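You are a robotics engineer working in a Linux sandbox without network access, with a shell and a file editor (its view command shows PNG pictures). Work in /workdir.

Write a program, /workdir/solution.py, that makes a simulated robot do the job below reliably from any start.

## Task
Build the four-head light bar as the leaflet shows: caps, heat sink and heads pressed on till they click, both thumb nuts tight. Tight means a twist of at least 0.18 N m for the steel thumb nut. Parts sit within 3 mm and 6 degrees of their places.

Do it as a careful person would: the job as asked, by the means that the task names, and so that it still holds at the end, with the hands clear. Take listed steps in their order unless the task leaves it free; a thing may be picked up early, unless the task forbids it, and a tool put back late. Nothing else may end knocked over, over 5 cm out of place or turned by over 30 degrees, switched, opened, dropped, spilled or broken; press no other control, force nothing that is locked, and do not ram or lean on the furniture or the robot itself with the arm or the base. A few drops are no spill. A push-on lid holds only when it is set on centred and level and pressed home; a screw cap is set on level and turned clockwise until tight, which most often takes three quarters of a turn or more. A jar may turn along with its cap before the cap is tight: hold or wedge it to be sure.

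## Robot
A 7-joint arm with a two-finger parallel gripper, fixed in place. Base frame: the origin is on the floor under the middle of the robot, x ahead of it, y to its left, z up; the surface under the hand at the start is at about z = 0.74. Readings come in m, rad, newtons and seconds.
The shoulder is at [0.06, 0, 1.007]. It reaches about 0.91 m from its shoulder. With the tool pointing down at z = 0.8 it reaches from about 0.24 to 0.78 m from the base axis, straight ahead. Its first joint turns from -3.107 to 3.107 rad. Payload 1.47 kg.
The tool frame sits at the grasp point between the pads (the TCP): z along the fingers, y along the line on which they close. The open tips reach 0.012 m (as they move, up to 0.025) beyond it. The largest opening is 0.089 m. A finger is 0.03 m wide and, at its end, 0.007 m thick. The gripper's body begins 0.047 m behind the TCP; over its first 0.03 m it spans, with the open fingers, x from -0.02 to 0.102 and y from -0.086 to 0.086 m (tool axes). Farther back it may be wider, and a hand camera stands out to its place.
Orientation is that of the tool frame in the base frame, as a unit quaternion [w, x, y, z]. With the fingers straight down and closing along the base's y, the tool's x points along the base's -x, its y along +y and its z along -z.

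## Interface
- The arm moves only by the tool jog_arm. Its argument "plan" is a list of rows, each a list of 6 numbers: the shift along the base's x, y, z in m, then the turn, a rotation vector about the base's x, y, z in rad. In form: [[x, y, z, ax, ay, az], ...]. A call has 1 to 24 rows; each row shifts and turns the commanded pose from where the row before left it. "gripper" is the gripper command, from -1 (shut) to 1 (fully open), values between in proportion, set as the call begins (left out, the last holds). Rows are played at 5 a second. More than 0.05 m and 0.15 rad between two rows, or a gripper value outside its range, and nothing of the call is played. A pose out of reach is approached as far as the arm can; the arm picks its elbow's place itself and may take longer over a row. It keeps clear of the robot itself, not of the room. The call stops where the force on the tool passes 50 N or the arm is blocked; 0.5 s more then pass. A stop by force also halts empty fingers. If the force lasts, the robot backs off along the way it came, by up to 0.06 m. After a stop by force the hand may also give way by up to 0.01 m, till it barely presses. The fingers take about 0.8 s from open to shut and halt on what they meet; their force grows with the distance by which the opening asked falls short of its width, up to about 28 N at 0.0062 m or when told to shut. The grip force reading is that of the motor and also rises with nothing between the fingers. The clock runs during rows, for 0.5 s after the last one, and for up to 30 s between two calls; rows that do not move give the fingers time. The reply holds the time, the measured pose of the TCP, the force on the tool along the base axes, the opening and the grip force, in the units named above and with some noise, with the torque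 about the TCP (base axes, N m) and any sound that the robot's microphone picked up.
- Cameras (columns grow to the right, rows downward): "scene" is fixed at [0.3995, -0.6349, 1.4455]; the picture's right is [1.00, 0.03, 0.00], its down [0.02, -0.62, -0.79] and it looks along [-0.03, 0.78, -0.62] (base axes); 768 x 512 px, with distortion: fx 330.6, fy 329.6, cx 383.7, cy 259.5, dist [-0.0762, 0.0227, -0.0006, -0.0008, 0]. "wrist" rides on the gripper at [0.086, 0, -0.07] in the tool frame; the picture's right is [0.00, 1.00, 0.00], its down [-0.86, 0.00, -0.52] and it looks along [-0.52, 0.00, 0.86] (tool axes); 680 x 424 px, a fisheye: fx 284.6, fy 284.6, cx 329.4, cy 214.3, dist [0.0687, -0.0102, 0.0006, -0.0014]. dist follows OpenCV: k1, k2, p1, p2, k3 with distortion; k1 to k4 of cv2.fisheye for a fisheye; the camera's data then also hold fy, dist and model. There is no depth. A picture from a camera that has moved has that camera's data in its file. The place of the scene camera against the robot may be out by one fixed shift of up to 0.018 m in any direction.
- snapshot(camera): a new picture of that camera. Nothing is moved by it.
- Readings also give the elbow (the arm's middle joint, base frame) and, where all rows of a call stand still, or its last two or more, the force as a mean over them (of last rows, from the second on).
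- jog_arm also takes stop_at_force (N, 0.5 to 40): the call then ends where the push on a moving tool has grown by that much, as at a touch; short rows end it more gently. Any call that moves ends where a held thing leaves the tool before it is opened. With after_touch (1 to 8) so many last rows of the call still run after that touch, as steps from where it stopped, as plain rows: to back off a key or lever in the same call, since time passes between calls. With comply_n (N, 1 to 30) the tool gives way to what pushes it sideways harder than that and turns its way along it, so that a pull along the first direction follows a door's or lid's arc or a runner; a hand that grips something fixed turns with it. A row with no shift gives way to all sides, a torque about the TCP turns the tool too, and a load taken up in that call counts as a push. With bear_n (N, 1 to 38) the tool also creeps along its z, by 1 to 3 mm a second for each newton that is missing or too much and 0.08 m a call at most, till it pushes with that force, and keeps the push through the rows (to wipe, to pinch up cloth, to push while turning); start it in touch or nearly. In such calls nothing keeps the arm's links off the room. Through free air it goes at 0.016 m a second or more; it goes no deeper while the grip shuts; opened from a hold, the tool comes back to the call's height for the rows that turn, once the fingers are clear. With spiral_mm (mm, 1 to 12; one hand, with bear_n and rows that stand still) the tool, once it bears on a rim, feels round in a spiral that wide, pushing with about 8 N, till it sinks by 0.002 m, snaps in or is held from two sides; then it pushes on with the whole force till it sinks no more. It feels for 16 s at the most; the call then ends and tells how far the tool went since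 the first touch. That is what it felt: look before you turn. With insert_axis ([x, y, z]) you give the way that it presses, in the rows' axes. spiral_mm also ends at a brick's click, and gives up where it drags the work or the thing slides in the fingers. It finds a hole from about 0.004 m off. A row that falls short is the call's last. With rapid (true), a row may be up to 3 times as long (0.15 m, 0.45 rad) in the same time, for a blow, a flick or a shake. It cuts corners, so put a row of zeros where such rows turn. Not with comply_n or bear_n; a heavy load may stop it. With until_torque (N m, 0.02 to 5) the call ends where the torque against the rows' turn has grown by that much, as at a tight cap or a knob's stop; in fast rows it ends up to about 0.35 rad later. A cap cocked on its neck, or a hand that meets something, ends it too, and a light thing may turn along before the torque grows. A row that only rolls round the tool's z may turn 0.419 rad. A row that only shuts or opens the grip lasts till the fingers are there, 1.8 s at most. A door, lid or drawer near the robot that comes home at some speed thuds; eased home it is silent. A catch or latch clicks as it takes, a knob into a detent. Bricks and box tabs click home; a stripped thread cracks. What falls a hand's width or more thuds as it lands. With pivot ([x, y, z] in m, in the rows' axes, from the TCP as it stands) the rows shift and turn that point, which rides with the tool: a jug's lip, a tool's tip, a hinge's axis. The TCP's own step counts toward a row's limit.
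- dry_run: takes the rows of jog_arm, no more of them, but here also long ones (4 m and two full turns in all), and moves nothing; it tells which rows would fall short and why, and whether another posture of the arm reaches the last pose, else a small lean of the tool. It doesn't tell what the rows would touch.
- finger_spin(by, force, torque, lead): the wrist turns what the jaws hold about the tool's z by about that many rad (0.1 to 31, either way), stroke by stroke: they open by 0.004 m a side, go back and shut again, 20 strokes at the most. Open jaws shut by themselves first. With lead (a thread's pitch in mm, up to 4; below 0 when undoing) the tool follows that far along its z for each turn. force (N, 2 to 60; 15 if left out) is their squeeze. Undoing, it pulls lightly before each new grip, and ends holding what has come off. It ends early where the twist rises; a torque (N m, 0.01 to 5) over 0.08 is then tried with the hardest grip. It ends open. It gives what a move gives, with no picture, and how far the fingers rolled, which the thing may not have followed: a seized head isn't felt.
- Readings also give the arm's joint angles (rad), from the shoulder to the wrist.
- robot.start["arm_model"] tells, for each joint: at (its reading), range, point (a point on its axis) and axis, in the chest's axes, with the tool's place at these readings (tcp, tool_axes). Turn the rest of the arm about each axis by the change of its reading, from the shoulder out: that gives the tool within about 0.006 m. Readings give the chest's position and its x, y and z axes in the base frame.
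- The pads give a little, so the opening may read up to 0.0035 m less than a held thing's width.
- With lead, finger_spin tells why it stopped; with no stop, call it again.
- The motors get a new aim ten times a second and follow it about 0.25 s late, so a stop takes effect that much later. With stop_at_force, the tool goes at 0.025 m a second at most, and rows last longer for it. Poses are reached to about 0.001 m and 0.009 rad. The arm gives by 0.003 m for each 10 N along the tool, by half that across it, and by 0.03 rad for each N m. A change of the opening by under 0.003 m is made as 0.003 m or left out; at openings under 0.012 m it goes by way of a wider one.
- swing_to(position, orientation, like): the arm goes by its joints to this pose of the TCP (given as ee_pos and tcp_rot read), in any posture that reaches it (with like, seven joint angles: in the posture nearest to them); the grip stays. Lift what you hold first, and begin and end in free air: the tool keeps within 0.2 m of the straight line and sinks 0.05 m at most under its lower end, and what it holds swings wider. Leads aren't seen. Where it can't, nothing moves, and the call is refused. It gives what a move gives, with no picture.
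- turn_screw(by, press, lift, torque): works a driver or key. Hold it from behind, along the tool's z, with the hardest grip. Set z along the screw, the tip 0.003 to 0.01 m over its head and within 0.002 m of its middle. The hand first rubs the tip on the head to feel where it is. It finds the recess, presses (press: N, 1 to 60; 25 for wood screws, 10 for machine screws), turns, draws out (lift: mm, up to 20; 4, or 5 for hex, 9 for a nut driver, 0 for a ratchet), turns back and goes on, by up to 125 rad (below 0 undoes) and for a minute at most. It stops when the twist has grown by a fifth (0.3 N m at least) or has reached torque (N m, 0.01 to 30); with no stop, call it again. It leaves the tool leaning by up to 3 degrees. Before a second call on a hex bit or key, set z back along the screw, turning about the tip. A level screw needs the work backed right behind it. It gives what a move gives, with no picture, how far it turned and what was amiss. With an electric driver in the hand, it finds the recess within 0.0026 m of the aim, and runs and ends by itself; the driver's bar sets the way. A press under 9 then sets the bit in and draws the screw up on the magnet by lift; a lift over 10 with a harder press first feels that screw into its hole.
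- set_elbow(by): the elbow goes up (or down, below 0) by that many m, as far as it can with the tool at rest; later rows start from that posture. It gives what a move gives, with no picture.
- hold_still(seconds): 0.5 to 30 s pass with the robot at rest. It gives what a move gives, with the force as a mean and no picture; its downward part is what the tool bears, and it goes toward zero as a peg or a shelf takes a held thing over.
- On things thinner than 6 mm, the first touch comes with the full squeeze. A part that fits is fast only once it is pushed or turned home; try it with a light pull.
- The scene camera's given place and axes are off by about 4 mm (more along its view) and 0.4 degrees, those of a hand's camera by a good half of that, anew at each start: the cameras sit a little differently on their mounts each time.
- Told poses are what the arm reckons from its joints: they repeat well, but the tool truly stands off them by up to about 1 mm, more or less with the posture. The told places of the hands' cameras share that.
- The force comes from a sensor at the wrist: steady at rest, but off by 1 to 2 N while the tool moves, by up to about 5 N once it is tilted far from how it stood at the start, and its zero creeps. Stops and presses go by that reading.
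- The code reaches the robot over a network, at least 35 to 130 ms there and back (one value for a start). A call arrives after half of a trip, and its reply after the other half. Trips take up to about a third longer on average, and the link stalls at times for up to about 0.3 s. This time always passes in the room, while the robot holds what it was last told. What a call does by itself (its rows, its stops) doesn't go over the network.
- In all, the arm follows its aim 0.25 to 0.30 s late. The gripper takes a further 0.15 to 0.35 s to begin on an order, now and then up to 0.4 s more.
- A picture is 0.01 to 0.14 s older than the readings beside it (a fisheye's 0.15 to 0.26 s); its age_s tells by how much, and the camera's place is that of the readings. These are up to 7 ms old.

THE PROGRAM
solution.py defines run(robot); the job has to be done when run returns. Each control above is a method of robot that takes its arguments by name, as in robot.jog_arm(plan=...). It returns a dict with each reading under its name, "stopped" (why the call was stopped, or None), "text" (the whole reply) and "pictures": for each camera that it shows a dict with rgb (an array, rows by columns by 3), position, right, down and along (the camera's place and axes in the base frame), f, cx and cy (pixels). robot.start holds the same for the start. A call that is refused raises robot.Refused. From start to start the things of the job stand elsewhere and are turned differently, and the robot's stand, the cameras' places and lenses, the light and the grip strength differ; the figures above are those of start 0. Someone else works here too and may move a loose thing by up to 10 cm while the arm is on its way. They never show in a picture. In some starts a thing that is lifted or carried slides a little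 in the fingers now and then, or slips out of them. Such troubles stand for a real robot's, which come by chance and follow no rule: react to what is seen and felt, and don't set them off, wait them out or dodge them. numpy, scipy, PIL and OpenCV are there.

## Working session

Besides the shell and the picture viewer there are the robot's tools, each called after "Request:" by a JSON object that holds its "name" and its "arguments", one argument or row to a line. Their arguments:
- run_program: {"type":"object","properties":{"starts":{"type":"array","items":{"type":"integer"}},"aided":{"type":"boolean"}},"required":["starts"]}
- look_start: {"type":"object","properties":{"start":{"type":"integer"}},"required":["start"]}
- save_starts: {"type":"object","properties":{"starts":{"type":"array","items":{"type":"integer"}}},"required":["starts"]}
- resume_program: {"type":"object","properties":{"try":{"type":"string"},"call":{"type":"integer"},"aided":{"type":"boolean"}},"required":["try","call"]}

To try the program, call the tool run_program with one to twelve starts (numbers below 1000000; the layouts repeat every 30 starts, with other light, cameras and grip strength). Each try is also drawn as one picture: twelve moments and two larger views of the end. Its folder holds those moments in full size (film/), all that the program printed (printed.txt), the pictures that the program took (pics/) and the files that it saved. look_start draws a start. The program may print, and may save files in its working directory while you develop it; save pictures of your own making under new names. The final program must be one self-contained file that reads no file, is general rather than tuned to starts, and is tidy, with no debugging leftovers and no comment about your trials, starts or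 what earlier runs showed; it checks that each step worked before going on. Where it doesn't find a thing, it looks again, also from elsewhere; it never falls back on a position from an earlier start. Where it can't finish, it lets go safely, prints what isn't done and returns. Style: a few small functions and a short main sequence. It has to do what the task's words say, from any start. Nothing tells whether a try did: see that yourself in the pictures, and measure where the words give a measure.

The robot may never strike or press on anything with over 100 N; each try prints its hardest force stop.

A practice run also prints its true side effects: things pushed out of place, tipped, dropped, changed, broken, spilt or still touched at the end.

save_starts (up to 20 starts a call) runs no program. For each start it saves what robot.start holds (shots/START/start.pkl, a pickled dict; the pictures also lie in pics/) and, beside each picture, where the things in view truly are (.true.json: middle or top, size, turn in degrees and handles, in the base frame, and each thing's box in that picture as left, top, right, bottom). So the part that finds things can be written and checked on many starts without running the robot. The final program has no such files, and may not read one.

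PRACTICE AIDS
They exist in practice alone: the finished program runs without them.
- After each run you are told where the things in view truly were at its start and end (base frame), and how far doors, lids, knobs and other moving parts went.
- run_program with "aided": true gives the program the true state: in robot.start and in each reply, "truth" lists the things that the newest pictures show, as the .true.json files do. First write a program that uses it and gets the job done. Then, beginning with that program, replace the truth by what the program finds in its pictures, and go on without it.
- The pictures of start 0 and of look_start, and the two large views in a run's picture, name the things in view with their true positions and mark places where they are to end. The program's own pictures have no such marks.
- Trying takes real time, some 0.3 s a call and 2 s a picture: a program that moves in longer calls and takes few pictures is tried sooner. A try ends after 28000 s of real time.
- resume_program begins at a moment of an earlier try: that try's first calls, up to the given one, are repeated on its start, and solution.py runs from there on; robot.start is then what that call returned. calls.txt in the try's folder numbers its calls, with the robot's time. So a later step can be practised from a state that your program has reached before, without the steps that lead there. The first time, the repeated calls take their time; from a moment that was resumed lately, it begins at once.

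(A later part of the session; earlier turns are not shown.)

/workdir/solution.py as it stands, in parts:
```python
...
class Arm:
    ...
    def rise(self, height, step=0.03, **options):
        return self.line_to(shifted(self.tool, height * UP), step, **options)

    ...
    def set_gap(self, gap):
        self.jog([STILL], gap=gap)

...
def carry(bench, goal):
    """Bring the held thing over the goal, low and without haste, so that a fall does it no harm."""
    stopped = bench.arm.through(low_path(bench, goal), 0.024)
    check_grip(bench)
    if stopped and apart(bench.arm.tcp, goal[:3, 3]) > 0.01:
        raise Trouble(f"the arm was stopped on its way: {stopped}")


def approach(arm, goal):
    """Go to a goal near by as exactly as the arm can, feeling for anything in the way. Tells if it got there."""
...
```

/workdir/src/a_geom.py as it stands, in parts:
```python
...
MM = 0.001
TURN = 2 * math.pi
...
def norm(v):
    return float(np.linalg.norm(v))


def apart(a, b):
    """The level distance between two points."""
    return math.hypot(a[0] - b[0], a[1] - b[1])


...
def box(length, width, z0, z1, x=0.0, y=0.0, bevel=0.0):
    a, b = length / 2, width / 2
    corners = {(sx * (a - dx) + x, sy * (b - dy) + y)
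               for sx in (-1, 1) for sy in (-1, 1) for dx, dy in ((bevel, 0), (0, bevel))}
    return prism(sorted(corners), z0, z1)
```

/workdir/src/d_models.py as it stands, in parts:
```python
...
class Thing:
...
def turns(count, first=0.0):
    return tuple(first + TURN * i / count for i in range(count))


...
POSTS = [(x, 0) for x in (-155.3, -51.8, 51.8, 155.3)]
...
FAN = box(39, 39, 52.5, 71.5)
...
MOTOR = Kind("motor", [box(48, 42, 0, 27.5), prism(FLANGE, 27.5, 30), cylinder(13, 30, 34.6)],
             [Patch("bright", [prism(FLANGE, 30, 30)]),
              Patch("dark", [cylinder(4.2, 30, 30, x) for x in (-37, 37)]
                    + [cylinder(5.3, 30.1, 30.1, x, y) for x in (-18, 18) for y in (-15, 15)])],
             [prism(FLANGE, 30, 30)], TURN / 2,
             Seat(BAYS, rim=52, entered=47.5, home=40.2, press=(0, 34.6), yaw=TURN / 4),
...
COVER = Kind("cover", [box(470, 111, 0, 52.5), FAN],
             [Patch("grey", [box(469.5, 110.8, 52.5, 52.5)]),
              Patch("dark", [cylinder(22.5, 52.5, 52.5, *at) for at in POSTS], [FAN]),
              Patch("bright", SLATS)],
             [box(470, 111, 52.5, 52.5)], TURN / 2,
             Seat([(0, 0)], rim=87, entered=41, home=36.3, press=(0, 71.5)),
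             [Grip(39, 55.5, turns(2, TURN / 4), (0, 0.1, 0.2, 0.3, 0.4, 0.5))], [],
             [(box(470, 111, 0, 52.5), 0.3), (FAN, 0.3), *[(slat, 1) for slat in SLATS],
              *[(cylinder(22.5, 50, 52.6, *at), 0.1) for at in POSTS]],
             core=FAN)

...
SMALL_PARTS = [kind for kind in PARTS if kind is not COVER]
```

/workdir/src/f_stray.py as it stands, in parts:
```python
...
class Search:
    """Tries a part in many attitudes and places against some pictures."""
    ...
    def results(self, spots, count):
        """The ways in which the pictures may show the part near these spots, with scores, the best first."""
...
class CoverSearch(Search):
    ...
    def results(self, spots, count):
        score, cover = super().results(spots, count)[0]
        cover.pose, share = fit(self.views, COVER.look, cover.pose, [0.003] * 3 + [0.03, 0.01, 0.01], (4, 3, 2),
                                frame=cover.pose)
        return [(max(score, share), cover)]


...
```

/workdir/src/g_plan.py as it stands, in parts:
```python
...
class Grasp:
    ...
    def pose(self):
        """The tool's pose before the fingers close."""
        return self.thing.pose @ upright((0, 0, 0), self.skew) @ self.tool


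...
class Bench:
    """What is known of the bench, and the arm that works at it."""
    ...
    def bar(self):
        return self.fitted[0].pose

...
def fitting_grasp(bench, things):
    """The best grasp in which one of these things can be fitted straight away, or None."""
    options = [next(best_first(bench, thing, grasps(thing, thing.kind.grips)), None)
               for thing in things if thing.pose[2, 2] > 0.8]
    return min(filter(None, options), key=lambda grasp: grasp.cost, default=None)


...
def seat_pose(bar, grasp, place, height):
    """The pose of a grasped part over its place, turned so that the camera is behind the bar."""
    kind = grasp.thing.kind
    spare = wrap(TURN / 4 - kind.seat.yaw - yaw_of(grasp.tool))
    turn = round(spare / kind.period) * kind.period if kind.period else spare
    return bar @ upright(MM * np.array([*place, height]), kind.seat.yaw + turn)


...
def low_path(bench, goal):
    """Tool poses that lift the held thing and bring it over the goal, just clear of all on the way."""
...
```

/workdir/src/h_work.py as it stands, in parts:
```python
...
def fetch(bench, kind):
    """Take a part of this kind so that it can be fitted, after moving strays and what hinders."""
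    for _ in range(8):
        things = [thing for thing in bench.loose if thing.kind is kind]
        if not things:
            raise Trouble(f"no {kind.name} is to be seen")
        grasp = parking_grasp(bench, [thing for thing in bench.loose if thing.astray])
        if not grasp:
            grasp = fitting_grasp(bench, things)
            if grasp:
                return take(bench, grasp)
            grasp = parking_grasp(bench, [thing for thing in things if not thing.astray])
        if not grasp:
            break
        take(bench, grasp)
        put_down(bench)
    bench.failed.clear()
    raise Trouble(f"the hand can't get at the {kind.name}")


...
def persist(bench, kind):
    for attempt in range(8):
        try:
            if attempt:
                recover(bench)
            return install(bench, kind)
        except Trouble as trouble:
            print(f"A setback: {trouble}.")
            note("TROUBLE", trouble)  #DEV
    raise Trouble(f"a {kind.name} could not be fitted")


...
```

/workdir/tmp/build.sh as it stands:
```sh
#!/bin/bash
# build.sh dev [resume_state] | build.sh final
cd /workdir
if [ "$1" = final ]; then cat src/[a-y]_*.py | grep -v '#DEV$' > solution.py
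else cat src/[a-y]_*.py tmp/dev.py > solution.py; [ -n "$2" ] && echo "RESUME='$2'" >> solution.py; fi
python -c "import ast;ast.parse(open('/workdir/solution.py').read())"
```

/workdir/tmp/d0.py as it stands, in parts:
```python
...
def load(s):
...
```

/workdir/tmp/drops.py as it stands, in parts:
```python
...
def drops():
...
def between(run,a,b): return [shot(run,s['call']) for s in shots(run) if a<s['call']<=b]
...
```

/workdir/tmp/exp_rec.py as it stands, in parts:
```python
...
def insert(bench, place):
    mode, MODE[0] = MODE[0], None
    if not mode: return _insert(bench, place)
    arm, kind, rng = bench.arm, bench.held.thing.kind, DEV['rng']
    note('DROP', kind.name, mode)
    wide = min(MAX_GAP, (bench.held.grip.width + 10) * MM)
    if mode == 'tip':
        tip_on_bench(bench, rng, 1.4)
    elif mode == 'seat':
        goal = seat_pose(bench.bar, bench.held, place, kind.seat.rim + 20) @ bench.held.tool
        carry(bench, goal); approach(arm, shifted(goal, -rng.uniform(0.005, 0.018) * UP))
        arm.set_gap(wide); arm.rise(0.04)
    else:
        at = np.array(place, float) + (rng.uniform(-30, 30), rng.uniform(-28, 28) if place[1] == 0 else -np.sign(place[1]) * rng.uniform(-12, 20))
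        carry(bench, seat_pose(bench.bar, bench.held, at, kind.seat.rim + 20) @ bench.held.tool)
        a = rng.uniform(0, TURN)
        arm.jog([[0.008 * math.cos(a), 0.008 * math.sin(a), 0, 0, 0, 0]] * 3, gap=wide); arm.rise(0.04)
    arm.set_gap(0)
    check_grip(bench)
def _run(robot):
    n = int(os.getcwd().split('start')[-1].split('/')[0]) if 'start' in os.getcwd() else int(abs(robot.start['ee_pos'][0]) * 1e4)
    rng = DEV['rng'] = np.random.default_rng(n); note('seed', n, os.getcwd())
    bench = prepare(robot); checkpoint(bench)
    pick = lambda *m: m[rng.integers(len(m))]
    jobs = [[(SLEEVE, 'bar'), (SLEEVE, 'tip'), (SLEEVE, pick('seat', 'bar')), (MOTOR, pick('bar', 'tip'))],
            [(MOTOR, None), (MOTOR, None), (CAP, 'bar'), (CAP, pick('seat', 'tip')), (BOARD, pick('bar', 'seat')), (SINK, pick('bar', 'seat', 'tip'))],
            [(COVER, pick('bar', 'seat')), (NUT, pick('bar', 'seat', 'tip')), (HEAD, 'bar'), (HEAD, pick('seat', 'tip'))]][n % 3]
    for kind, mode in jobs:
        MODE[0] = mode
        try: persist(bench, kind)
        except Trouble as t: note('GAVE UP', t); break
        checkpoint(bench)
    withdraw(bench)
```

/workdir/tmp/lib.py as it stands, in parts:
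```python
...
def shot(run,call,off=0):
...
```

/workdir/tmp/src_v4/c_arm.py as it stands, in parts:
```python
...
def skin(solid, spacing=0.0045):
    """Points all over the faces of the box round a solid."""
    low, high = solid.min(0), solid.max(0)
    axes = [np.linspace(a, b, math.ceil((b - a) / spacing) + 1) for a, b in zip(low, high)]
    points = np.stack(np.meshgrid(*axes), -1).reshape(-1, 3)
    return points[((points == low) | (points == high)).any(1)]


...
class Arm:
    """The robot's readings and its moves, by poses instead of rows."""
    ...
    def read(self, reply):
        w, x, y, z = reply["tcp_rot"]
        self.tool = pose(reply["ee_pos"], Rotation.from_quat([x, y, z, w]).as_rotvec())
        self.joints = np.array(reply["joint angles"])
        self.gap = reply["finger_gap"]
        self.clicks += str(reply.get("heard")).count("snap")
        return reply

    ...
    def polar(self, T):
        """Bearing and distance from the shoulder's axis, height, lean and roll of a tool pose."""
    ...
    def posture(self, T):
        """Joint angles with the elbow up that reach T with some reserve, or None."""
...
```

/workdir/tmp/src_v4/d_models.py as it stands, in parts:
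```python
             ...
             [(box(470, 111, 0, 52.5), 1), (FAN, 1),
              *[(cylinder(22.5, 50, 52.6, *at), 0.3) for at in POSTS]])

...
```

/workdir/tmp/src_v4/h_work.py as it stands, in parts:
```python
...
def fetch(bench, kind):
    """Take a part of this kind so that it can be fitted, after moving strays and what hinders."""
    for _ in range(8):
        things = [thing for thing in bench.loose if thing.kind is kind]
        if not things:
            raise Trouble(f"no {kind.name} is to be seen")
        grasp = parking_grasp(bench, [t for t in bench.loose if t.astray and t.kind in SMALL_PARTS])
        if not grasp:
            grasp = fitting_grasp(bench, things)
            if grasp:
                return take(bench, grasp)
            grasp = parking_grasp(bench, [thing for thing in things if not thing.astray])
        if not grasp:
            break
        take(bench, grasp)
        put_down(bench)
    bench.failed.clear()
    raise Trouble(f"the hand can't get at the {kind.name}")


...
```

```bash
cd /workdir && cp tmp/src_v4/g_plan.py src/g_plan.py && python - <<'EOF'
def sub(path, old, new, n=1):
    s=open(path).read(); assert s.count(old)==n,(path,old,s.count(old)); open(path,'w').write(s.replace(old,new))
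h='src/h_work.py'
sub(h,'[thing for thing in bench.loose if thing.astray]','[t for t in bench.loose if t.astray and t.kind in SMALL_PARTS]')
g='src/g_plan.py'
sub(g,'for thing in things if thing.pose[2, 2] > 0.8]','for thing in things if thing.pose[2, 2] > 0.8 or thing.kind is COVER]')
d='src/d_models.py'
sub(d,'''turns(2, TURN / 4), (0, 0.1, 0.2, 0.3, 0.4, 0.5))], [],''','''turns(2, TURN / 4), tuple(np.arange(14) / 10))], [],''')
sub(d,''' for at in POSTS]],
             core=FAN)''',''' for at in POSTS]])''')
EOF
cat > tmp/s19.py <<'EOF'
exec(open('/workdir/tmp/lib.py').read()); exec(open('/workdir/tmp/drops.py').read())
import time, types
from multiprocessing import Pool
def one(s):
    run=f'020_start{s}'; log=open(f'/workdir/runs/{run}/log.txt').read()
    c=int(re.search(r'#(\d+) \S+ TROUBLE the cover slipped',log)[1])
    v=shot(run,c+3)
    start=pickle.load(open(f"/workdir/runs/{run}/start.pkl",'rb')); arm=Arm(types.SimpleNamespace(start=start))
    out=[]
    for mid,tilt in (((0,39.5,76.3),-45),((0,-39.5,76.3),45),((10,125,55.5),-90),((0,100,62),-30),((0,12,125),5)):
        bench=Bench(arm,v.fitted,[t for t in v.loose if t.kind is not COVER],outline=v.s['state']['outline'])
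        T=v.bar@pose(np.array(mid)*MM,(math.radians(tilt),0,0))@pose(-COVER.middle)
        th=Thing(COVER,T,True); bench.loose.append(th); t=time.time()
        g=fitting_grasp(bench,[th]); line=f"{s} {mid} {tilt} d{apart(th.middle,arm.shoulder):.2f}"
        if g is None: line+=' NO GRASP'
        else:
            goal=seat_pose(v.bar,g,(0,0),107)@g.tool
            line+=f" lean{g.lean:5.2f} polar{np.round(arm.polar(g.pose)[3:],1)} c{g.cost:4.1f} J{np.round(arm.posture(g.pose),1)}"
            bench.loose.remove(th); bench.held=g; arm.tool=g.pose
            path=low_path(bench,goal)
            line+=f" n{len(path)} unreach{sum(arm.posture(p) is None for p in path)} up{(path[0][2,3]-g.pose[2,3])/MM:.0f} seat {arm.posture(seat_pose(v.bar,g,(0,0),36)@g.tool) is not None}"
        out.append(line)
    return '\n'.join(out)
def motor(a):
    global pictures_of
    run,c=a; vs=between(run,c-9,c); v=vs[0]
    P=min((np.array(t['centre']) for x in vs for t in x.s['truth'] if 'motor' in t['name'] and t['tilt']>20),key=lambda p:0)
    sc,th=Search(vs,MOTOR,v.bar,v.fitted+v.loose).results(P+skin(box(32,32,0,0),0.002),20000)[0]
    return f"{run} {c} {sc:.2f} err{norm(th.middle-P)/MM:.1f} tilt{math.degrees(math.acos(th.pose[2,2])):.0f}"
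with Pool(2) as p:
    for l in p.imap(one,(149,155,161,158)): print(l,flush=True)
    for l in p.imap(motor,[('020_start150',705),('020_start150',774),('020_start150',859),('020_start150',892),('020_start156',732),('020_start165',765),('020_start165',923)]): print(l,flush=True)
EOF
export OMP_NUM_THREADS=1 OPENBLAS_NUM_THREADS=1; timeout 550 python tmp/s19.py; timeout 200 python tmp/s14.py motor
```

```text
149 (0, 39.5, 76.3) -45 d0.57 lean 0.60 polar[ 0.   0.2 -0.1] c 1.0 J[0.1 0.7 0.  1.4 0.  1.3 0.1] n9 unreach0 up100 seat True
149 (0, -39.5, 76.3) 45 d0.49 lean 0.00 polar[-0.1 -0.8 -0.1] c 0.0 J[ 0.2  0.1  0.   2.8  0.3 -0.6 -0.1] n9 unreach0 up100 seat True
149 (10, 125, 55.5) -90 d0.65 NO GRASP
149 (0, 100, 62) -30 d0.63 lean 0.50 polar[ 0.   0.  -0.1] c 0.8 J[0.1 0.8 0.  1.3 0.  1.1 0.1] n8 unreach0 up75 seat True
149 (0, 12, 125) 5 d0.54 lean 0.00 polar[-0.  -0.1 -0.1] c 0.0 J[ 0.1  0.2  0.   2.  -0.   0.9  0.1] n2 unreach0 up43 seat True
155 (0, 39.5, 76.3) -45 d0.62 lean 0.80 polar[-0.  -0.  -0.2] c 1.5 J[ 0.2  0.7  0.   1.4 -0.   1.1  0.2] n9 unreach0 up99 seat True
155 (0, -39.5, 76.3) 45 d0.54 lean 0.00 polar[-0.2 -0.8 -0.2] c 0.0 J[ 0.1  0.2  0.   2.3 -2.4  0.2  2.5] n9 unreach0 up100 seat True
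155 (10, 125, 55.5) -90 d0.71 NO GRASP
155 (0, 100, 62) -30 d0.68 lean 0.60 polar[-0.  -0.1 -0.1] c 1.0 J[ 0.1  0.9  0.   1.1 -0.   1.1  0.2] n8 unreach0 up75 seat True
155 (0, 12, 125) 5 d0.59 lean 0.00 polar[-0.  -0.1 -0.2] c 0.0 J[ 0.2  0.4  0.   1.7 -0.   0.9  0.2] n2 unreach0 up43 seat True
161 (0, 39.5, 76.3) -45 d0.60 lean 0.70 polar[ 0.   0.1 -0.3] c 1.2 J[0.3 0.7 0.  1.3 0.  1.2 0.3] n9 unreach0 up100 seat True
161 (0, -39.5, 76.3) 45 d0.53 lean 0.00 polar[-0.3 -0.7 -0.4] c 0.0 J[ 0.4  0.1  0.   2.4 -2.   0.3  2.3] n9 unreach0 up100 seat True
161 (10, 125, 55.5) -90 d0.68 NO GRASP
161 (0, 100, 62) -30 d0.66 lean 0.60 polar[-0.  -0.1 -0.3] c 1.0 J[ 0.3  0.8  0.   1.3 -0.   1.   0.3] n8 unreach0 up76 seat True
161 (0, 12, 125) 5 d0.57 lean 0.00 polar[-0.  -0.1 -0.4] c 0.0 J[ 0.4  0.3  0.   1.8 -0.   0.9  0.4] n2 unreach0 up43 seat True
158 (0, 39.5, 76.3) -45 d0.53 lean 0.50 polar[ 0.   0.3 -0.1] c 0.8 J[0.9 0.7 0.  1.4 0.  1.4 0.1] n9 unreach0 up100 seat True
158 (0, -39.5, 76.3) 45 d0.46 lean 0.10 polar[-0.1 -0.7  3. ] c 0.4 J[ 0.8 -0.   0.   2.5 -2.6  0.  -0.5] n33 unreach0 up102 seat True
158 (10, 125, 55.5) -90 d0.62 NO GRASP
158 (0, 100, 62) -30 d0.59 lean 0.30 polar[ 0.   0.2 -0.1] c 0.4 J[0.8 0.9 0.  1.1 0.  1.4 0.1] n8 unreach0 up75 seat True
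158 (0, 12, 125) 5 d0.51 lean 0.00 polar[-0.  -0.1 -0.1] c 0.0 J[ 0.9  0.1  0.   2.1 -0.   0.8  0.1] n2 unreach0 up43 seat True
020_start150 705 0.20 err5.9 tilt81
020_start150 774 0.19 err12.1 tilt85
020_start150 859 0.63 err1.4 tilt92
020_start150 892 0.68 err0.8 tilt91
020_start156 732 0.70 err0.9 tilt88
020_start165 765 0.64 err1.0 tilt94
020_start165 923 0.62 err2.0 tilt88
123 motor     [-117, 20, 62]    t  90/  89 e 1.6 0.69 0.30       * 17s w50 p8 lean 0.00 side  -1 roll-1.5 c 3.5 -> L 1.15 tilt  23 drop-0.0 roll-0.0 2s
124 motor     [-526, -50, 16]   t   0/   0 e 2.1 0.78 0.83         18s
125 motor     [506, -103, 16]   t 180/ 179 e 1.0 0.80            * 11s w44 p8 lean-0.15 side   0 roll-0.1 c 4.9 -> L 1.30 tilt  97 drop-0.0 roll 0.5 3s
126 motor     [-16, -119, 18]   t 175/ 174 e 0.6 0.68            * 11s w50 p8 lean 0.00 side  -3 roll 1.0 c 5.1 -> L 1.30 tilt 101 drop-0.0 roll 1.0 3s
127 motor     [-528, 35, 16]    t   0/   0 e 1.4 0.76 0.81         12s
128 motor     [-515, 97, 22]    t  90/  91 e 1.5 0.68            * 11s w35 p8 lean 0.60 side  -1 roll 0.7 c 4.9 -> L 0.60 tilt  90 drop-0.0 roll 1.6 7s
129 motor     [-63, -87, 25]    t  24/   0 e 8.5 0.80 0.85         12s
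130 motor     [536, 24, 17]     t   0/   0 e 1.2 0.74 0.79         12s
131 motor     [447, -94, 17]    t 180/ 178 e 0.3 0.80            * 12s w44 p8 lean-0.15 side  -1 roll-0.0 c 4.9 -> L 1.30 tilt  98 drop-0.0 roll 0.5 3s
132 motor     [83, 12, 61]      t  90/  88 e 2.0 0.61 0.30       * 13s NO GRASP 10s
```

```bash
cd /workdir && python - <<'EOF'
s=open('tmp/exp_rec.py').read()
s=s.replace("""    else:
        at = np.array""","""    elif not isinstance(mode, str):
        goal = seat_pose(bench.bar, bench.held, (rng.uniform(-15, 15), mode), 117) @ bench.held.tool
        carry(bench, goal); approach(arm, goal); arm.set_gap(wide); arm.rise(0.04)
    else:
        at = np.array""")
i=s.index('    jobs = ['); j=s.index('    for kind, mode in jobs')
s=s[:i]+"""    jobs = {166: [(COVER, 25)], 167: [(COVER, -25)], 168: [(COVER, 45)], 169: [(COVER, 62)], 170: [(COVER, 75)], 171: [(COVER, 88)], 172: [(COVER, 100)], 173: [(COVER, 8)],
            174: [(MOTOR, 'bar')], 175: [(MOTOR, 'tip')], 176: [(MOTOR, 'bar')], 177: [(COVER, 53)]}[n]
"""+s[j:]
open('tmp/exp_cov.py','w').write(s)
EOF
grep seed runs/020_start150/log.txt; bash tmp/build.sh dev; sed -i 's/for attempt in range(8):/for attempt in range(3):/' solution.py; cat tmp/exp_cov.py >> solution.py
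```

```text
#0 0s/0 seed 150 /workdir/runs/020_start150
```

Request:
{"name": "run_program", "arguments": {
  "starts": [166,167,168,169,170,171,172,173,174,175,176,177],
  "aided": true
}}

```text
start 166: the program ran to its end; ended at 250 s after 148 calls; force stops 0; side effects: none; picture: runs/021_start166/film.png
truly, at the start (base frame, m): white spacer sleeve middle [0.374, 0.265, 0.754], turned 144.0 degrees; white spacer sleeve middle [0.405, 0.304, 0.754], turned 84.0 degrees; white spacer sleeve middle [0.394, 0.346, 0.754], turned 142.0 degrees; white spacer sleeve middle [0.391, -0.073, 0.754], turned -10.0 degrees; tilt motor middle [0.57, 0.458, 0.757], turned -172.0 degrees; tilt motor middle [0.412, 0.499, 0.757], turned 170.0 degrees; small control board middle [0.633, 0.304, 0.746], turned 147.0 degrees; long bar cover middle [0.661, -0.018, 0.776], turned -88.0 degrees; blue stud cap middle [0.348, 0.322, 0.747], turned -142.0 degrees; blue stud cap middle [0.329, 0.044, 0.747], turned 97.0 degrees; blue stud cap middle [0.573, -0.287, 0.747], turned 13.0 degrees; blue stud cap middle [0.327, -0.031, 0.747], turned -11.0 degrees; heat sink middle [0.369, 0.035, 0.749], turned 24.0 degrees; steel thumb nut middle [0.33, 0.144, 0.747], turned 162.0 degrees; steel thumb nut middle [0.407, -0.285, 0.747], turned -161.0 degrees; pixel head middle [0.481, -0.237, 0.765], turned -175.0 degrees
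truly, at the end (base frame, m): white spacer sleeve middle [0.374, 0.265, 0.754], turned 144.0 degrees; white spacer sleeve middle [0.405, 0.304, 0.754], turned 84.0 degrees; white spacer sleeve middle [0.394, 0.346, 0.754], turned 142.0 degrees; white spacer sleeve middle [0.391, -0.073, 0.754], turned -10.0 degrees; tilt motor middle [0.57, 0.458, 0.757], turned -172.0 degrees; tilt motor middle [0.412, 0.499, 0.757], turned 170.0 degrees; small control board middle [0.633, 0.304, 0.746], turned 147.0 degrees; long bar cover middle [0.484, 0.051, 0.812], turned -90.0 degrees; blue stud cap middle [0.348, 0.322, 0.747], turned -142.0 degrees; blue stud cap middle [0.329, 0.044, 0.747], turned 97.0 degrees; blue stud cap middle [0.573, -0.287, 0.747], turned 13.0 degrees; blue stud cap middle [0.327, -0.031, 0.747], turned -11.0 degrees; heat sink middle [0.369, 0.035, 0.749], turned 24.0 degrees; steel thumb nut middle [0.33, 0.144, 0.747], turned 162.0 degrees; steel thumb nut middle [0.407, -0.285, 0.747], turned -161.0 degrees; pixel head middle [0.481, -0.237, 0.765], turned -175.0 degrees
A setback: the cover slipped out.

start 167: the program ran to its end; ended at 812 s after 419 calls; force stops 0; side effects: none; picture: runs/021_start167/film.png
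truly, at the start (base frame, m): white spacer sleeve middle [0.257, 0.607, 0.754], turned 121.0 degrees; white spacer sleeve middle [0.286, 0.502, 0.754], turned 58.0 degrees; white spacer sleeve middle [0.345, 0.257, 0.754], turned 39.0 degrees; white spacer sleeve middle [0.529, 0.04, 0.754], turned 61.0 degrees; tilt motor middle [0.228, 0.729, 0.757], turned 42.0 degrees; tilt motor middle [0.183, 0.465, 0.757], turned -131.0 degrees; small control board middle [0.35, 0.575, 0.746], turned 47.0 degrees; long bar cover middle [0.639, 0.429, 0.776], turned -43.0 degrees; blue stud cap middle [0.275, 0.331, 0.747], turned -149.0 degrees; blue stud cap middle [0.554, 0.08, 0.747], turned 143.0 degrees; blue stud cap middle [0.511, 0.206, 0.747], turned -128.0 degrees; heat sink middle [0.377, 0.225, 0.749], turned 94.0 degrees; steel thumb nut middle [0.265, 0.44, 0.747], turned -163.0 degrees; steel thumb nut middle [0.473, 0.132, 0.747], turned 153.0 degrees; pixel head middle [0.667, -0.049, 0.765], turned 149.0 degrees; pixel head middle [0.769, -0.07, 0.765], turned -52.0 degrees
truly, at the end (base frame, m): white spacer sleeve middle [0.257, 0.607, 0.754], turned 121.0 degrees; white spacer sleeve middle [0.286, 0.502, 0.754], turned 58.0 degrees; white spacer sleeve middle [0.345, 0.257, 0.754], turned 39.0 degrees; white spacer sleeve middle [0.529, 0.04, 0.754], turned 61.0 degrees; tilt motor middle [0.228, 0.729, 0.757], turned 42.0 degrees; tilt motor middle [0.183, 0.465, 0.757], turned -131.0 degrees; small control board middle [0.35, 0.575, 0.746], turned 47.0 degrees; long bar cover middle [0.483, 0.289, 0.816], turned -45.0 degrees; blue stud cap middle [0.554, 0.08, 0.747], turned 143.0 degrees; blue stud cap middle [0.831, 0.141, 0.747], turned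 81.0 degrees; heat sink middle [0.377, 0.225, 0.749], turned 94.0 degrees; steel thumb nut middle [0.265, 0.44, 0.747], turned -163.0 degrees; steel thumb nut middle [0.473, 0.132, 0.747], turned 153.0 degrees; pixel head middle [0.667, -0.049, 0.765], turned 149.0 degrees; pixel head middle [0.769, -0.07, 0.765], turned -52.0 degrees; pixel head middle [0.904, -0.022, 0.765], turned 20.0 degrees
A setback: the cover slipped out.
A setback: the fingers didn't get hold of the cap.
A setback: the fingers didn't get hold of the cap.

start 168: the program ran to its end; ended at 255 s after 147 calls; force stops 0; side effects: none; picture: runs/021_start168/film.png
truly, at the start (base frame, m): white spacer sleeve middle [0.41, 0.564, 0.754], turned -57.0 degrees; white spacer sleeve middle [0.375, 0.124, 0.754], turned 107.0 degrees; white spacer sleeve middle [0.343, 0.176, 0.754], turned 165.0 degrees; white spacer sleeve middle [0.449, 0.045, 0.754], turned 150.0 degrees; tilt motor middle [0.368, 0.625, 0.757], turned -149.0 degrees; tilt motor middle [0.206, 0.379, 0.757], turned -7.0 degrees; small control board middle [0.17, 0.481, 0.746], turned -45.0 degrees; long bar cover middle [0.631, 0.341, 0.776], turned -42.0 degrees; blue stud cap middle [0.714, -0.073, 0.747], turned -126.0 degrees; blue stud cap middle [0.668, -0.039, 0.747], turned -63.0 degrees; blue stud cap middle [0.434, 0.109, 0.747], turned 74.0 degrees; blue stud cap middle [0.689, 0.017, 0.747], turned 18.0 degrees; heat sink middle [0.278, 0.25, 0.749], turned -124.0 degrees; steel thumb nut middle [0.524, -0.021, 0.747], turned -28.0 degrees; steel thumb nut middle [0.627, -0.067, 0.747], turned -161.0 degrees; pixel head middle [0.845, 0.026, 0.765], turned 68.0 degrees
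truly, at the end (base frame, m): white spacer sleeve middle [0.41, 0.564, 0.754], turned -57.0 degrees; white spacer sleeve middle [0.375, 0.124, 0.754], turned 107.0 degrees; white spacer sleeve middle [0.343, 0.176, 0.754], turned 165.0 degrees; white spacer sleeve middle [0.449, 0.045, 0.754], turned 150.0 degrees; tilt motor middle [0.368, 0.625, 0.757], turned -149.0 degrees; tilt motor middle [0.206, 0.379, 0.757], turned -7.0 degrees; small control board middle [0.17, 0.481, 0.746], turned -45.0 degrees; long bar cover middle [0.52, 0.237, 0.812], turned -45.0 degrees; blue stud cap middle [0.714, -0.073, 0.747], turned -126.0 degrees; blue stud cap middle [0.668, -0.039, 0.747], turned -63.0 degrees; blue stud cap middle [0.434, 0.109, 0.747], turned 74.0 degrees; heat sink middle [0.278, 0.25, 0.749], turned -124.0 degrees; steel thumb nut middle [0.524, -0.021, 0.747], turned -28.0 degrees; steel thumb nut middle [0.627, -0.067, 0.747], turned -161.0 degrees; pixel head middle [0.845, 0.026, 0.765], turned 68.0 degrees; pixel head middle [0.772, -0.105, 0.765], turned 88.0 degrees
A setback: the cover slipped out.

start 169: the program ran to its end; ended at 512 s after 290 calls; force stops 0; side effects: none; picture: runs/021_start169/film.png
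truly, at the start (base frame, m): white spacer sleeve middle [0.472, -0.005, 0.754], turned -137.0 degrees; white spacer sleeve middle [0.756, 0.277, 0.754], turned -24.0 degrees; white spacer sleeve middle [0.463, -0.128, 0.754], turned -15.0 degrees; white spacer sleeve middle [0.497, -0.069, 0.754], turned 101.0 degrees; tilt motor middle [0.624, 0.314, 0.757], turned 93.0 degrees; tilt motor middle [0.476, 0.314, 0.757], turned -56.0 degrees; small control board middle [0.735, 0.337, 0.746], turned 77.0 degrees; long bar cover middle [0.762, -0.01, 0.776], turned -92.0 degrees; blue stud cap middle [0.388, -0.184, 0.747], turned -117.0 degrees; blue stud cap middle [0.497, -0.107, 0.747], turned 163.0 degrees; blue stud cap middle [0.48, -0.296, 0.747], turned 45.0 degrees; blue stud cap middle [0.406, 0.148, 0.747], turned 56.0 degrees; heat sink middle [0.416, 0.046, 0.749], turned -109.0 degrees; steel thumb nut middle [0.443, -0.059, 0.747], turned 176.0 degrees; steel thumb nut middle [0.533, -0.283, 0.747], turned 147.0 degrees; pixel head middle [0.594, -0.387, 0.765], turned 112.0 degrees
truly, at the end (base frame, m): white spacer sleeve middle [0.472, -0.005, 0.754], turned -137.0 degrees; white spacer sleeve middle [0.756, 0.277, 0.754], turned -24.0 degrees; white spacer sleeve middle [0.463, -0.128, 0.754], turned -15.0 degrees; white spacer sleeve middle [0.497, -0.069, 0.754], turned 101.0 degrees; tilt motor middle [0.624, 0.314, 0.757], turned 93.0 degrees; tilt motor middle [0.476, 0.314, 0.757], turned -56.0 degrees; small control board middle [0.735, 0.337, 0.746], turned 77.0 degrees; long bar cover middle [0.792, -0.003, 0.776], turned -91.0 degrees; blue stud cap middle [0.497, -0.107, 0.747], turned 163.0 degrees; blue stud cap middle [0.48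, -0.296, 0.747], turned 45.0 degrees; blue stud cap middle [0.406, 0.148, 0.747], turned 56.0 degrees; heat sink middle [0.416, 0.046, 0.749], turned -109.0 degrees; steel thumb nut middle [0.443, -0.059, 0.747], turned 176.0 degrees; steel thumb nut middle [0.533, -0.283, 0.747], turned 147.0 degrees; pixel head middle [0.594, -0.387, 0.765], turned 112.0 degrees; pixel head middle [0.459, -0.188, 0.765], turned 110.0 degrees
A setback: the cover slipped out.
A setback: the fingers didn't get hold of the cover.
A setback: the hand can't get at the cover.

start 170: the program ran to its end; ended at 478 s after 279 calls; force stops 0; side effects: none; picture: runs/021_start170/film.png
truly, at the start (base frame, m): white spacer sleeve middle [0.316, 0.248, 0.754], turned 105.0 degrees; white spacer sleeve middle [0.278, 0.128, 0.754], turned -8.0 degrees; white spacer sleeve middle [0.298, -0.097, 0.754], turned -31.0 degrees; white spacer sleeve middle [0.281, 0.249, 0.754], turned 9.0 degrees; tilt motor middle [0.674, 0.379, 0.757], turned 138.0 degrees; tilt motor middle [0.429, 0.395, 0.757], turned 75.0 degrees; small control board middle [0.564, 0.361, 0.746], turned -164.0 degrees; long bar cover middle [0.605, 0.004, 0.776], turned -90.0 degrees; blue stud cap middle [0.382, 0.311, 0.747], turned -36.0 degrees; blue stud cap middle [0.359, -0.302, 0.747], turned -70.0 degrees; blue stud cap middle [0.336, -0.001, 0.747], turned 128.0 degrees; blue stud cap middle [0.462, -0.453, 0.747], turned -100.0 degrees; heat sink middle [0.494, 0.329, 0.749], turned -171.0 degrees; steel thumb nut middle [0.335, 0.308, 0.747], turned 14.0 degrees; steel thumb nut middle [0.271, -0.296, 0.747], turned 67.0 degrees; pixel head middle [0.295, -0.396, 0.765],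 turned -128.0 degrees
truly, at the end (base frame, m): white spacer sleeve middle [0.316, 0.248, 0.754], turned 105.0 degrees; white spacer sleeve middle [0.278, 0.128, 0.754], turned -8.0 degrees; white spacer sleeve middle [0.298, -0.097, 0.754], turned -31.0 degrees; white spacer sleeve middle [0.281, 0.249, 0.754], turned 9.0 degrees; tilt motor middle [0.674, 0.379, 0.757], turned 138.0 degrees; tilt motor middle [0.429, 0.395, 0.757], turned 75.0 degrees; small control board middle [0.564, 0.361, 0.746], turned -164.0 degrees; long bar cover middle [0.638, -0.006, 0.776], turned -89.0 degrees; blue stud cap middle [0.382, 0.311, 0.747], turned -36.0 degrees; blue stud cap middle [0.359, -0.302, 0.747], turned -70.0 degrees; blue stud cap middle [0.336, -0.001, 0.747], turned 128.0 degrees; blue stud cap middle [0.462, -0.453, 0.747], turned -100.0 degrees; heat sink middle [0.494, 0.329, 0.749], turned -171.0 degrees; steel thumb nut middle [0.335, 0.308, 0.747], turned 14.0 degrees; steel thumb nut middle [0.271, -0.296, 0.747], turned 67.0 degrees; pixel head middle [0.295, -0.396, 0.765], turned -128.0 degrees
A setback: the cover slipped out.
A setback: the fingers didn't get hold of the cover.
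A setback: the hand can't get at the cover.

start 171: the program ran to its end; ended at 522 s after 288 calls; force stops 0; side effects: none; picture: runs/021_start171/film.png
truly, at the start (base frame, m): white spacer sleeve middle [0.322, 0.159, 0.754], turned -7.0 degrees; white spacer sleeve middle [0.357, 0.07, 0.754], turned -27.0 degrees; white spacer sleeve middle [0.324, 0.24, 0.754], turned 158.0 degrees; white spacer sleeve middle [0.33, -0.358, 0.754], turned 74.0 degrees; tilt motor middle [0.733, 0.268, 0.757], turned 142.0 degrees; tilt motor middle [0.5, 0.179, 0.757], turned -123.0 degrees; small control board middle [0.476, 0.327, 0.746], turned -157.0 degrees; long bar cover middle [0.662, -0.13, 0.776], turned -90.0 degrees; blue stud cap middle [0.378, -0.199, 0.747], turned -140.0 degrees; blue stud cap middle [0.305, 0.003, 0.747], turned -22.0 degrees; blue stud cap middle [0.478, -0.468, 0.747], turned 120.0 degrees; blue stud cap middle [0.396, -0.419, 0.747], turned 79.0 degrees; heat sink middle [0.392, -0.367, 0.749], turned -137.0 degrees; steel thumb nut middle [0.418, 0.142, 0.747], turned -88.0 degrees; steel thumb nut middle [0.327, -0.136, 0.747], turned -46.0 degrees; pixel head middle [0.352, -0.297, 0.765], turned 130.0 degrees
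truly, at the end (base frame, m): white spacer sleeve middle [0.322, 0.159, 0.754], turned -7.0 degrees; white spacer sleeve middle [0.357, 0.07, 0.754], turned -27.0 degrees; white spacer sleeve middle [0.324, 0.24, 0.754], turned 158.0 degrees; white spacer sleeve middle [0.33, -0.358, 0.754], turned 74.0 degrees; tilt motor middle [0.733, 0.268, 0.757], turned 142.0 degrees; tilt motor middle [0.5, 0.179, 0.757], turned -123.0 degrees; small control board middle [0.476, 0.327, 0.746], turned -157.0 degrees; long bar cover middle [0.701, -0.14, 0.776], turned -88.0 degrees; blue stud cap middle [0.378, -0.199, 0.747], turned -140.0 degrees; blue stud cap middle [0.305, 0.003, 0.747], turned -22.0 degrees; blue stud cap middle [0.478, -0.468, 0.747], turned 120.0 degrees; blue stud cap middle [0.396, -0.419, 0.747], turned 79.0 degrees; heat sink middle [0.392, -0.367, 0.749], turned -137.0 degrees; steel thumb nut middle [0.418, 0.142, 0.747], turned -88.0 degrees; steel thumb nut middle [0.327, -0.136, 0.747], turned -46.0 degrees; pixel head middle [0.352, -0.297, 0.765], turned 130.0 degrees
A setback: the cover slipped out.
A setback: the fingers didn't get hold of the cover.
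A setback: the hand can't get at the cover.

start 172: the program ran to its end; ended at 1009 s after 501 calls; force stops 0; side effects: none; picture: runs/021_start172/film.png
truly, at the start (base frame, m): white spacer sleeve middle [0.781, 0.287, 0.754], turned -112.0 degrees; white spacer sleeve middle [0.373, 0.04, 0.754], turned -160.0 degrees; white spacer sleeve middle [0.379, 0.272, 0.754], turned 81.0 degrees; white spacer sleeve middle [0.366, 0.234, 0.754], turned -37.0 degrees; tilt motor middle [0.42, 0.529, 0.757], turned 76.0 degrees; tilt motor middle [0.652, 0.481, 0.757], turned 81.0 degrees; small control board middle [0.552, 0.533, 0.746], turned -90.0 degrees; long bar cover middle [0.67, 0.166, 0.776], turned -89.0 degrees; blue stud cap middle [0.36, 0.193, 0.747], turned 45.0 degrees; blue stud cap middle [0.353, -0.048, 0.747], turned 38.0 degrees; blue stud cap middle [0.655, -0.139, 0.747], turned 143.0 degrees; blue stud cap middle [0.514, -0.343, 0.747], turned -117.0 degrees; heat sink middle [0.357, -0.007, 0.749], turned -23.0 degrees; steel thumb nut middle [0.359, 0.329, 0.747], turned 41.0 degrees; steel thumb nut middle [0.422, 0.116, 0.747], turned 142.0 degrees; pixel head middle [0.422, -0.031, 0.765], turned -76.0 degrees
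truly, at the end (base frame, m): white spacer sleeve middle [0.373, 0.04, 0.754], turned -160.0 degrees; white spacer sleeve middle [0.379, 0.272, 0.754], turned 81.0 degrees; white spacer sleeve middle [0.366, 0.234, 0.754], turned -37.0 degrees; tilt motor middle [0.42, 0.529, 0.757], turned 76.0 degrees; small control board middle [0.552, 0.533, 0.746], turned -90.0 degrees; long bar cover middle [0.775, 0.16, 0.777], turned -92.0 degrees; blue stud cap middle [0.36, 0.193, 0.747], turned 45.0 degrees; blue stud cap middle [0.353, -0.048, 0.747], turned 38.0 degrees; blue stud cap middle [0.655, -0.139, 0.747], turned 143.0 degrees; blue stud cap middle [0.514, -0.343, 0.747], turned -117.0 degrees; heat sink middle [0.357, -0.007, 0.749], turned -23.0 degrees; steel thumb nut middle [0.359, 0.329, 0.747], turned 41.0 degrees; steel thumb nut middle [0.422, 0.116, 0.747], turned 142.0 degrees; pixel head middle [0.422, -0.031, 0.765], turned -76.0 degrees; pixel head middle [0.527, -0.205, 0.765], turned -2.0 degrees; pixel head middle [0.584, -0.287, 0.765], turned 149.0 degrees
A setback: the cover slipped out.
A setback: the fingers didn't get hold of the cover.
A setback: the fingers didn't get hold of the sleeve.

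start 173: the program ran to its end; ended at 239 s after 146 calls; force stops 0; side effects: none; picture: runs/021_start173/film.png
truly, at the start (base frame, m): white spacer sleeve middle [0.762, 0.03, 0.754], turned -63.0 degrees; white spacer sleeve middle [0.372, -0.072, 0.754], turned -172.0 degrees; white spacer sleeve middle [0.436, -0.251, 0.754], turned -145.0 degrees; white spacer sleeve middle [0.447, -0.162, 0.754], turned -17.0 degrees; tilt motor middle [0.411, 0.375, 0.757], turned 131.0 degrees; tilt motor middle [0.587, 0.462, 0.757], turned -98.0 degrees; small control board middle [0.77, 0.439, 0.746], turned 139.0 degrees; long bar cover middle [0.668, 0.088, 0.776], turned -92.0 degrees; blue stud cap middle [0.431, -0.115, 0.747], turned 76.0 degrees; blue stud cap middle [0.368, -0.11, 0.747], turned -12.0 degrees; blue stud cap middle [0.359, -0.275, 0.747], turned 146.0 degrees; blue stud cap middle [0.388, -0.347, 0.747], turned 40.0 degrees; heat sink middle [0.385, -0.014, 0.749], turned 0.0 degrees; steel thumb nut middle [0.504, 0.361, 0.747], turned -164.0 degrees; steel thumb nut middle [0.375, 0.147, 0.747], turned -115.0 degrees; pixel head middle [0.367, -0.214, 0.765], turned -79.0 degrees
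truly, at the end (base frame, m): white spacer sleeve middle [0.762, 0.03, 0.754], turned -63.0 degrees; white spacer sleeve middle [0.372, -0.072, 0.754], turned -172.0 degrees; white spacer sleeve middle [0.436, -0.251, 0.754], turned -145.0 degrees; white spacer sleeve middle [0.447, -0.162, 0.754], turned -17.0 degrees; tilt motor middle [0.411, 0.375, 0.757], turned 131.0 degrees; tilt motor middle [0.587, 0.462, 0.757], turned -98.0 degrees; small control board middle [0.77, 0.439, 0.746], turned 139.0 degrees; long bar cover middle [0.536, 0.05, 0.812], turned -90.0 degrees; blue stud cap middle [0.431, -0.115, 0.747], turned 76.0 degrees; blue stud cap middle [0.368, -0.11, 0.747], turned -12.0 degrees; blue stud cap middle [0.359, -0.275, 0.747], turned 146.0 degrees; blue stud cap middle [0.388, -0.347, 0.747], turned 40.0 degrees; heat sink middle [0.385, -0.014, 0.749], turned 0.0 degrees; steel thumb nut middle [0.375, 0.147, 0.747], turned -115.0 degrees; pixel head middle [0.367, -0.214, 0.765], turned -79.0 degrees; pixel head middle [0.737, -0.411, 0.765], turned -55.0 degrees
A setback: the cover slipped out.

start 174: the program ran to its end; ended at 704 s after 375 calls; force stops 0; side effects: none; picture: runs/021_start174/film.png
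truly, at the start (base frame, m): white spacer sleeve middle [0.299, 0.231, 0.754], turned 150.0 degrees; white spacer sleeve middle [0.197, 0.344, 0.754], turned -46.0 degrees; white spacer sleeve middle [0.356, 0.485, 0.754], turned 85.0 degrees; white spacer sleeve middle [0.677, 0.388, 0.754], turned -147.0 degrees; tilt motor middle [0.472, 0.615, 0.757], turned 171.0 degrees; tilt motor middle [0.265, 0.468, 0.757], turned 49.0 degrees; small control board middle [0.234, 0.565, 0.746], turned -37.0 degrees; long bar cover middle [0.613, 0.326, 0.776], turned -46.0 degrees; blue stud cap middle [0.485, 0.088, 0.747], turned 25.0 degrees; blue stud cap middle [0.268, 0.202, 0.747], turned 5.0 degrees; blue stud cap middle [0.534, 0.081, 0.747], turned -16.0 degrees; blue stud cap middle [0.502, 0.055, 0.747], turned 168.0 degrees; heat sink middle [0.668, -0.023, 0.749], turned 158.0 degrees; steel thumb nut middle [0.302, 0.408, 0.747], turned -41.0 degrees; steel thumb nut middle [0.6, 0.025, 0.747], turned 77.0 degrees; pixel head middle [0.761, -0.072, 0.765], turned -32.0 degrees
truly, at the end (base frame, m): white spacer sleeve middle [0.299, 0.231, 0.754], turned 150.0 degrees; white spacer sleeve middle [0.197, 0.344, 0.754], turned -46.0 degrees; white spacer sleeve middle [0.356, 0.485, 0.754], turned 85.0 degrees; white spacer sleeve middle [0.677, 0.388, 0.754], turned -147.0 degrees; tilt motor middle [0.472, 0.615, 0.757], turned 171.0 degrees; tilt motor middle [0.518, 0.325, 0.803], turned -135.0 degrees; small control board middle [0.234, 0.565, 0.746], turned -37.0 degrees; long bar cover middle [0.615, 0.327, 0.776], turned -46.0 degrees; blue stud cap middle [0.485, 0.088, 0.747], turned 25.0 degrees; blue stud cap middle [0.268, 0.202, 0.747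], turned 5.0 degrees; blue stud cap middle [0.534, 0.081, 0.747], turned -16.0 degrees; blue stud cap middle [0.502, 0.055, 0.747], turned 168.0 degrees; steel thumb nut middle [0.302, 0.408, 0.747], turned -41.0 degrees; steel thumb nut middle [0.6, 0.025, 0.747], turned 77.0 degrees; pixel head middle [0.761, -0.072, 0.765], turned -32.0 degrees; pixel head middle [0.734, 0.004, 0.765], turned 138.0 degrees
A setback: the motor slipped out.
A setback: the fingers didn't get hold of the motor.
A setback: the fingers didn't get hold of the motor.

start 175: the program ran to its end; ended at 298 s after 170 calls; force stops 0; side effects: none; picture: runs/021_start175/film.png
truly, at the start (base frame, m): white spacer sleeve middle [0.488, 0.342, 0.754], turned -53.0 degrees; white spacer sleeve middle [0.482, 0.299, 0.754], turned -10.0 degrees; white spacer sleeve middle [0.445, 0.123, 0.754], turned 16.0 degrees; white spacer sleeve middle [0.418, -0.017, 0.754], turned 77.0 degrees; tilt motor middle [0.474, 0.406, 0.757], turned -13.0 degrees; tilt motor middle [0.572, 0.504, 0.757], turned -66.0 degrees; small control board middle [0.685, 0.448, 0.746], turned -99.0 degrees; long bar cover middle [0.753, 0.091, 0.776], turned -88.0 degrees; blue stud cap middle [0.564, 0.391, 0.747], turned 87.0 degrees; blue stud cap middle [0.411, 0.017, 0.747], turned -71.0 degrees; blue stud cap middle [0.423, 0.088, 0.747], turned 6.0 degrees; blue stud cap middle [0.449, -0.061, 0.747], turned 9.0 degrees; heat sink middle [0.503, -0.162, 0.749], turned -10.0 degrees; steel thumb nut middle [0.4, 0.255, 0.747], turned -171.0 degrees; steel thumb nut middle [0.424, 0.17, 0.747], turned 106.0 degrees; pixel head middle [0.649, -0.215, 0.765], turned 13.0 degrees
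truly, at the end (base frame, m): white spacer sleeve middle [0.488, 0.342, 0.754], turned -53.0 degrees; white spacer sleeve middle [0.482, 0.299, 0.754], turned -10.0 degrees; white spacer sleeve middle [0.445, 0.123, 0.754], turned 16.0 degrees; white spacer sleeve middle [0.418, -0.017, 0.754], turned 77.0 degrees; tilt motor middle [0.521, 0.553, 0.757], turned 82.0 degrees; tilt motor middle [0.585, 0.203, 0.797], turned 180.0 degrees; small control board middle [0.685, 0.448, 0.746], turned -99.0 degrees; long bar cover middle [0.753, 0.091, 0.776], turned -88.0 degrees; blue stud cap middle [0.564, 0.391, 0.747], turned 87.0 degrees; blue stud cap middle [0.411, 0.017, 0.747], turned -71.0 degrees; blue stud cap middle [0.423, 0.088, 0.747], turned 6.0 degrees; blue stud cap middle [0.449, -0.061, 0.747], turned 9.0 degrees; heat sink middle [0.503, -0.162, 0.749], turned -10.0 degrees; steel thumb nut middle [0.4, 0.255, 0.747], turned -171.0 degrees; steel thumb nut middle [0.424, 0.17, 0.747], turned 106.0 degrees; pixel head middle [0.649, -0.215, 0.765], turned 13.0 degrees
A setback: the motor slipped out.

start 176: the program ran to its end; ended at 1043 s after 510 calls; force stops 0; side effects: none; picture: runs/021_start176/film.png
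truly, at the start (base frame, m): white spacer sleeve middle [0.061, 0.469, 0.754], turned 163.0 degrees; white spacer sleeve middle [0.135, 0.342, 0.754], turned 5.0 degrees; white spacer sleeve middle [0.306, 0.278, 0.754], turned 19.0 degrees; white spacer sleeve middle [0.189, 0.576, 0.754], turned 15.0 degrees; tilt motor middle [0.277, 0.718, 0.757], turned 4.0 degrees; tilt motor middle [0.137, 0.787, 0.757], turned 144.0 degrees; small control board middle [0.06, 0.577, 0.746], turned -15.0 degrees; long bar cover middle [0.508, 0.478, 0.776], turned -45.0 degrees; blue stud cap middle [0.535, -0.001, 0.747], turned 12.0 degrees; blue stud cap middle [0.249, 0.298, 0.747], turned 38.0 degrees; blue stud cap middle [0.696, 0.075, 0.747], turned 10.0 degrees; blue stud cap middle [0.634, 0.091, 0.747], turned -21.0 degrees; heat sink middle [0.472, 0.096, 0.749], turned -124.0 degrees; steel thumb nut middle [0.432, 0.145, 0.747], turned 176.0 degrees; steel thumb nut middle [0.12, 0.425, 0.747], turned -59.0 degrees; pixel head middle [0.689, 0.17, 0.765], turned -11.0 degrees
truly, at the end (base frame, m): white spacer sleeve middle [0.061, 0.469, 0.754], turned 163.0 degrees; white spacer sleeve middle [0.135, 0.342, 0.754], turned 5.0 degrees; white spacer sleeve middle [0.306, 0.278, 0.754], turned 19.0 degrees; white spacer sleeve middle [0.189, 0.576, 0.754], turned 15.0 degrees; tilt motor middle [0.277, 0.718, 0.757], turned 4.0 degrees; tilt motor middle [0.177, 0.64, 0.757], turned 80.0 degrees; small control board middle [0.06, 0.577, 0.746], turned -15.0 degrees; long bar cover middle [0.508, 0.478, 0.776], turned -45.0 degrees; blue stud cap middle [0.535, -0.001, 0.747], turned 12.0 degrees; blue stud cap middle [0.249, 0.298, 0.747], turned 38.0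 degrees; blue stud cap middle [0.696, 0.075, 0.747], turned 10.0 degrees; blue stud cap middle [0.634, 0.091, 0.747], turned -21.0 degrees; heat sink middle [0.472, 0.096, 0.749], turned -124.0 degrees; steel thumb nut middle [0.432, 0.145, 0.747], turned 176.0 degrees; steel thumb nut middle [0.12, 0.425, 0.747], turned -59.0 degrees; pixel head middle [0.689, 0.17, 0.765], turned -11.0 degrees
A setback: the motor is no longer where it was.
A setback: something is in the hand's way.
A setback: the fingers didn't get hold of the sleeve.

start 177: the program ran to its end; ended at 495 s after 280 calls; force stops 0; side effects: none; picture: runs/021_start177/film.png
truly, at the start (base frame, m): white spacer sleeve middle [0.58, 0.5, 0.754], turned -167.0 degrees; white spacer sleeve middle [0.451, -0.082, 0.754], turned 50.0 degrees; white spacer sleeve middle [0.394, 0.292, 0.754], turned -51.0 degrees; white spacer sleeve middle [0.528, 0.39, 0.754], turned 48.0 degrees; tilt motor middle [0.389, 0.378, 0.757], turned -80.0 degrees; tilt motor middle [0.428, 0.497, 0.757], turned 139.0 degrees; small control board middle [0.619, 0.409, 0.746], turned -129.0 degrees; long bar cover middle [0.696, 0.064, 0.776], turned -88.0 degrees; blue stud cap middle [0.383, -0.004, 0.747], turned -64.0 degrees; blue stud cap middle [0.353, 0.184, 0.747], turned -123.0 degrees; blue stud cap middle [0.418, 0.028, 0.747], turned 138.0 degrees; heat sink middle [0.418, 0.09, 0.749], turned 122.0 degrees; steel thumb nut middle [0.466, 0.406, 0.747], turned -32.0 degrees; steel thumb nut middle [0.387, -0.102, 0.747], turned -22.0 degrees; pixel head middle [0.404, -0.189, 0.765], turned -180.0 degrees; pixel head middle [0.656, -0.372, 0.765], turned -173.0 degrees
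truly, at the end (base frame, m): white spacer sleeve middle [0.58, 0.5, 0.754], turned -167.0 degrees; white spacer sleeve middle [0.451, -0.082, 0.754], turned 50.0 degrees; white spacer sleeve middle [0.394, 0.292, 0.754], turned -51.0 degrees; white spacer sleeve middle [0.528, 0.39, 0.754], turned 48.0 degrees; tilt motor middle [0.389, 0.378, 0.757], turned -80.0 degrees; tilt motor middle [0.428, 0.497, 0.757], turned 139.0 degrees; small control board middle [0.619, 0.409, 0.746], turned -129.0 degrees; long bar cover middle [0.703, 0.099, 0.776], turned -90.0 degrees; blue stud cap middle [0.383, -0.004, 0.747], turned -64.0 degrees; blue stud cap middle [0.353, 0.184, 0.747], turned -123.0 degrees; blue stud cap middle [0.418, 0.028, 0.747], turned 138.0 degrees; heat sink middle [0.418, 0.09, 0.749], turned 122.0 degrees; steel thumb nut middle [0.466, 0.406, 0.747], turned -32.0 degrees; steel thumb nut middle [0.387, -0.102, 0.747], turned -22.0 degrees; pixel head middle [0.404, -0.189, 0.765], turned -180.0 degrees; pixel head middle [0.656, -0.372, 0.765], turned -173.0 degrees
A setback: the cover slipped out.
A setback: the fingers didn't get hold of the cover.
A setback: the hand can't get at the cover.
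```

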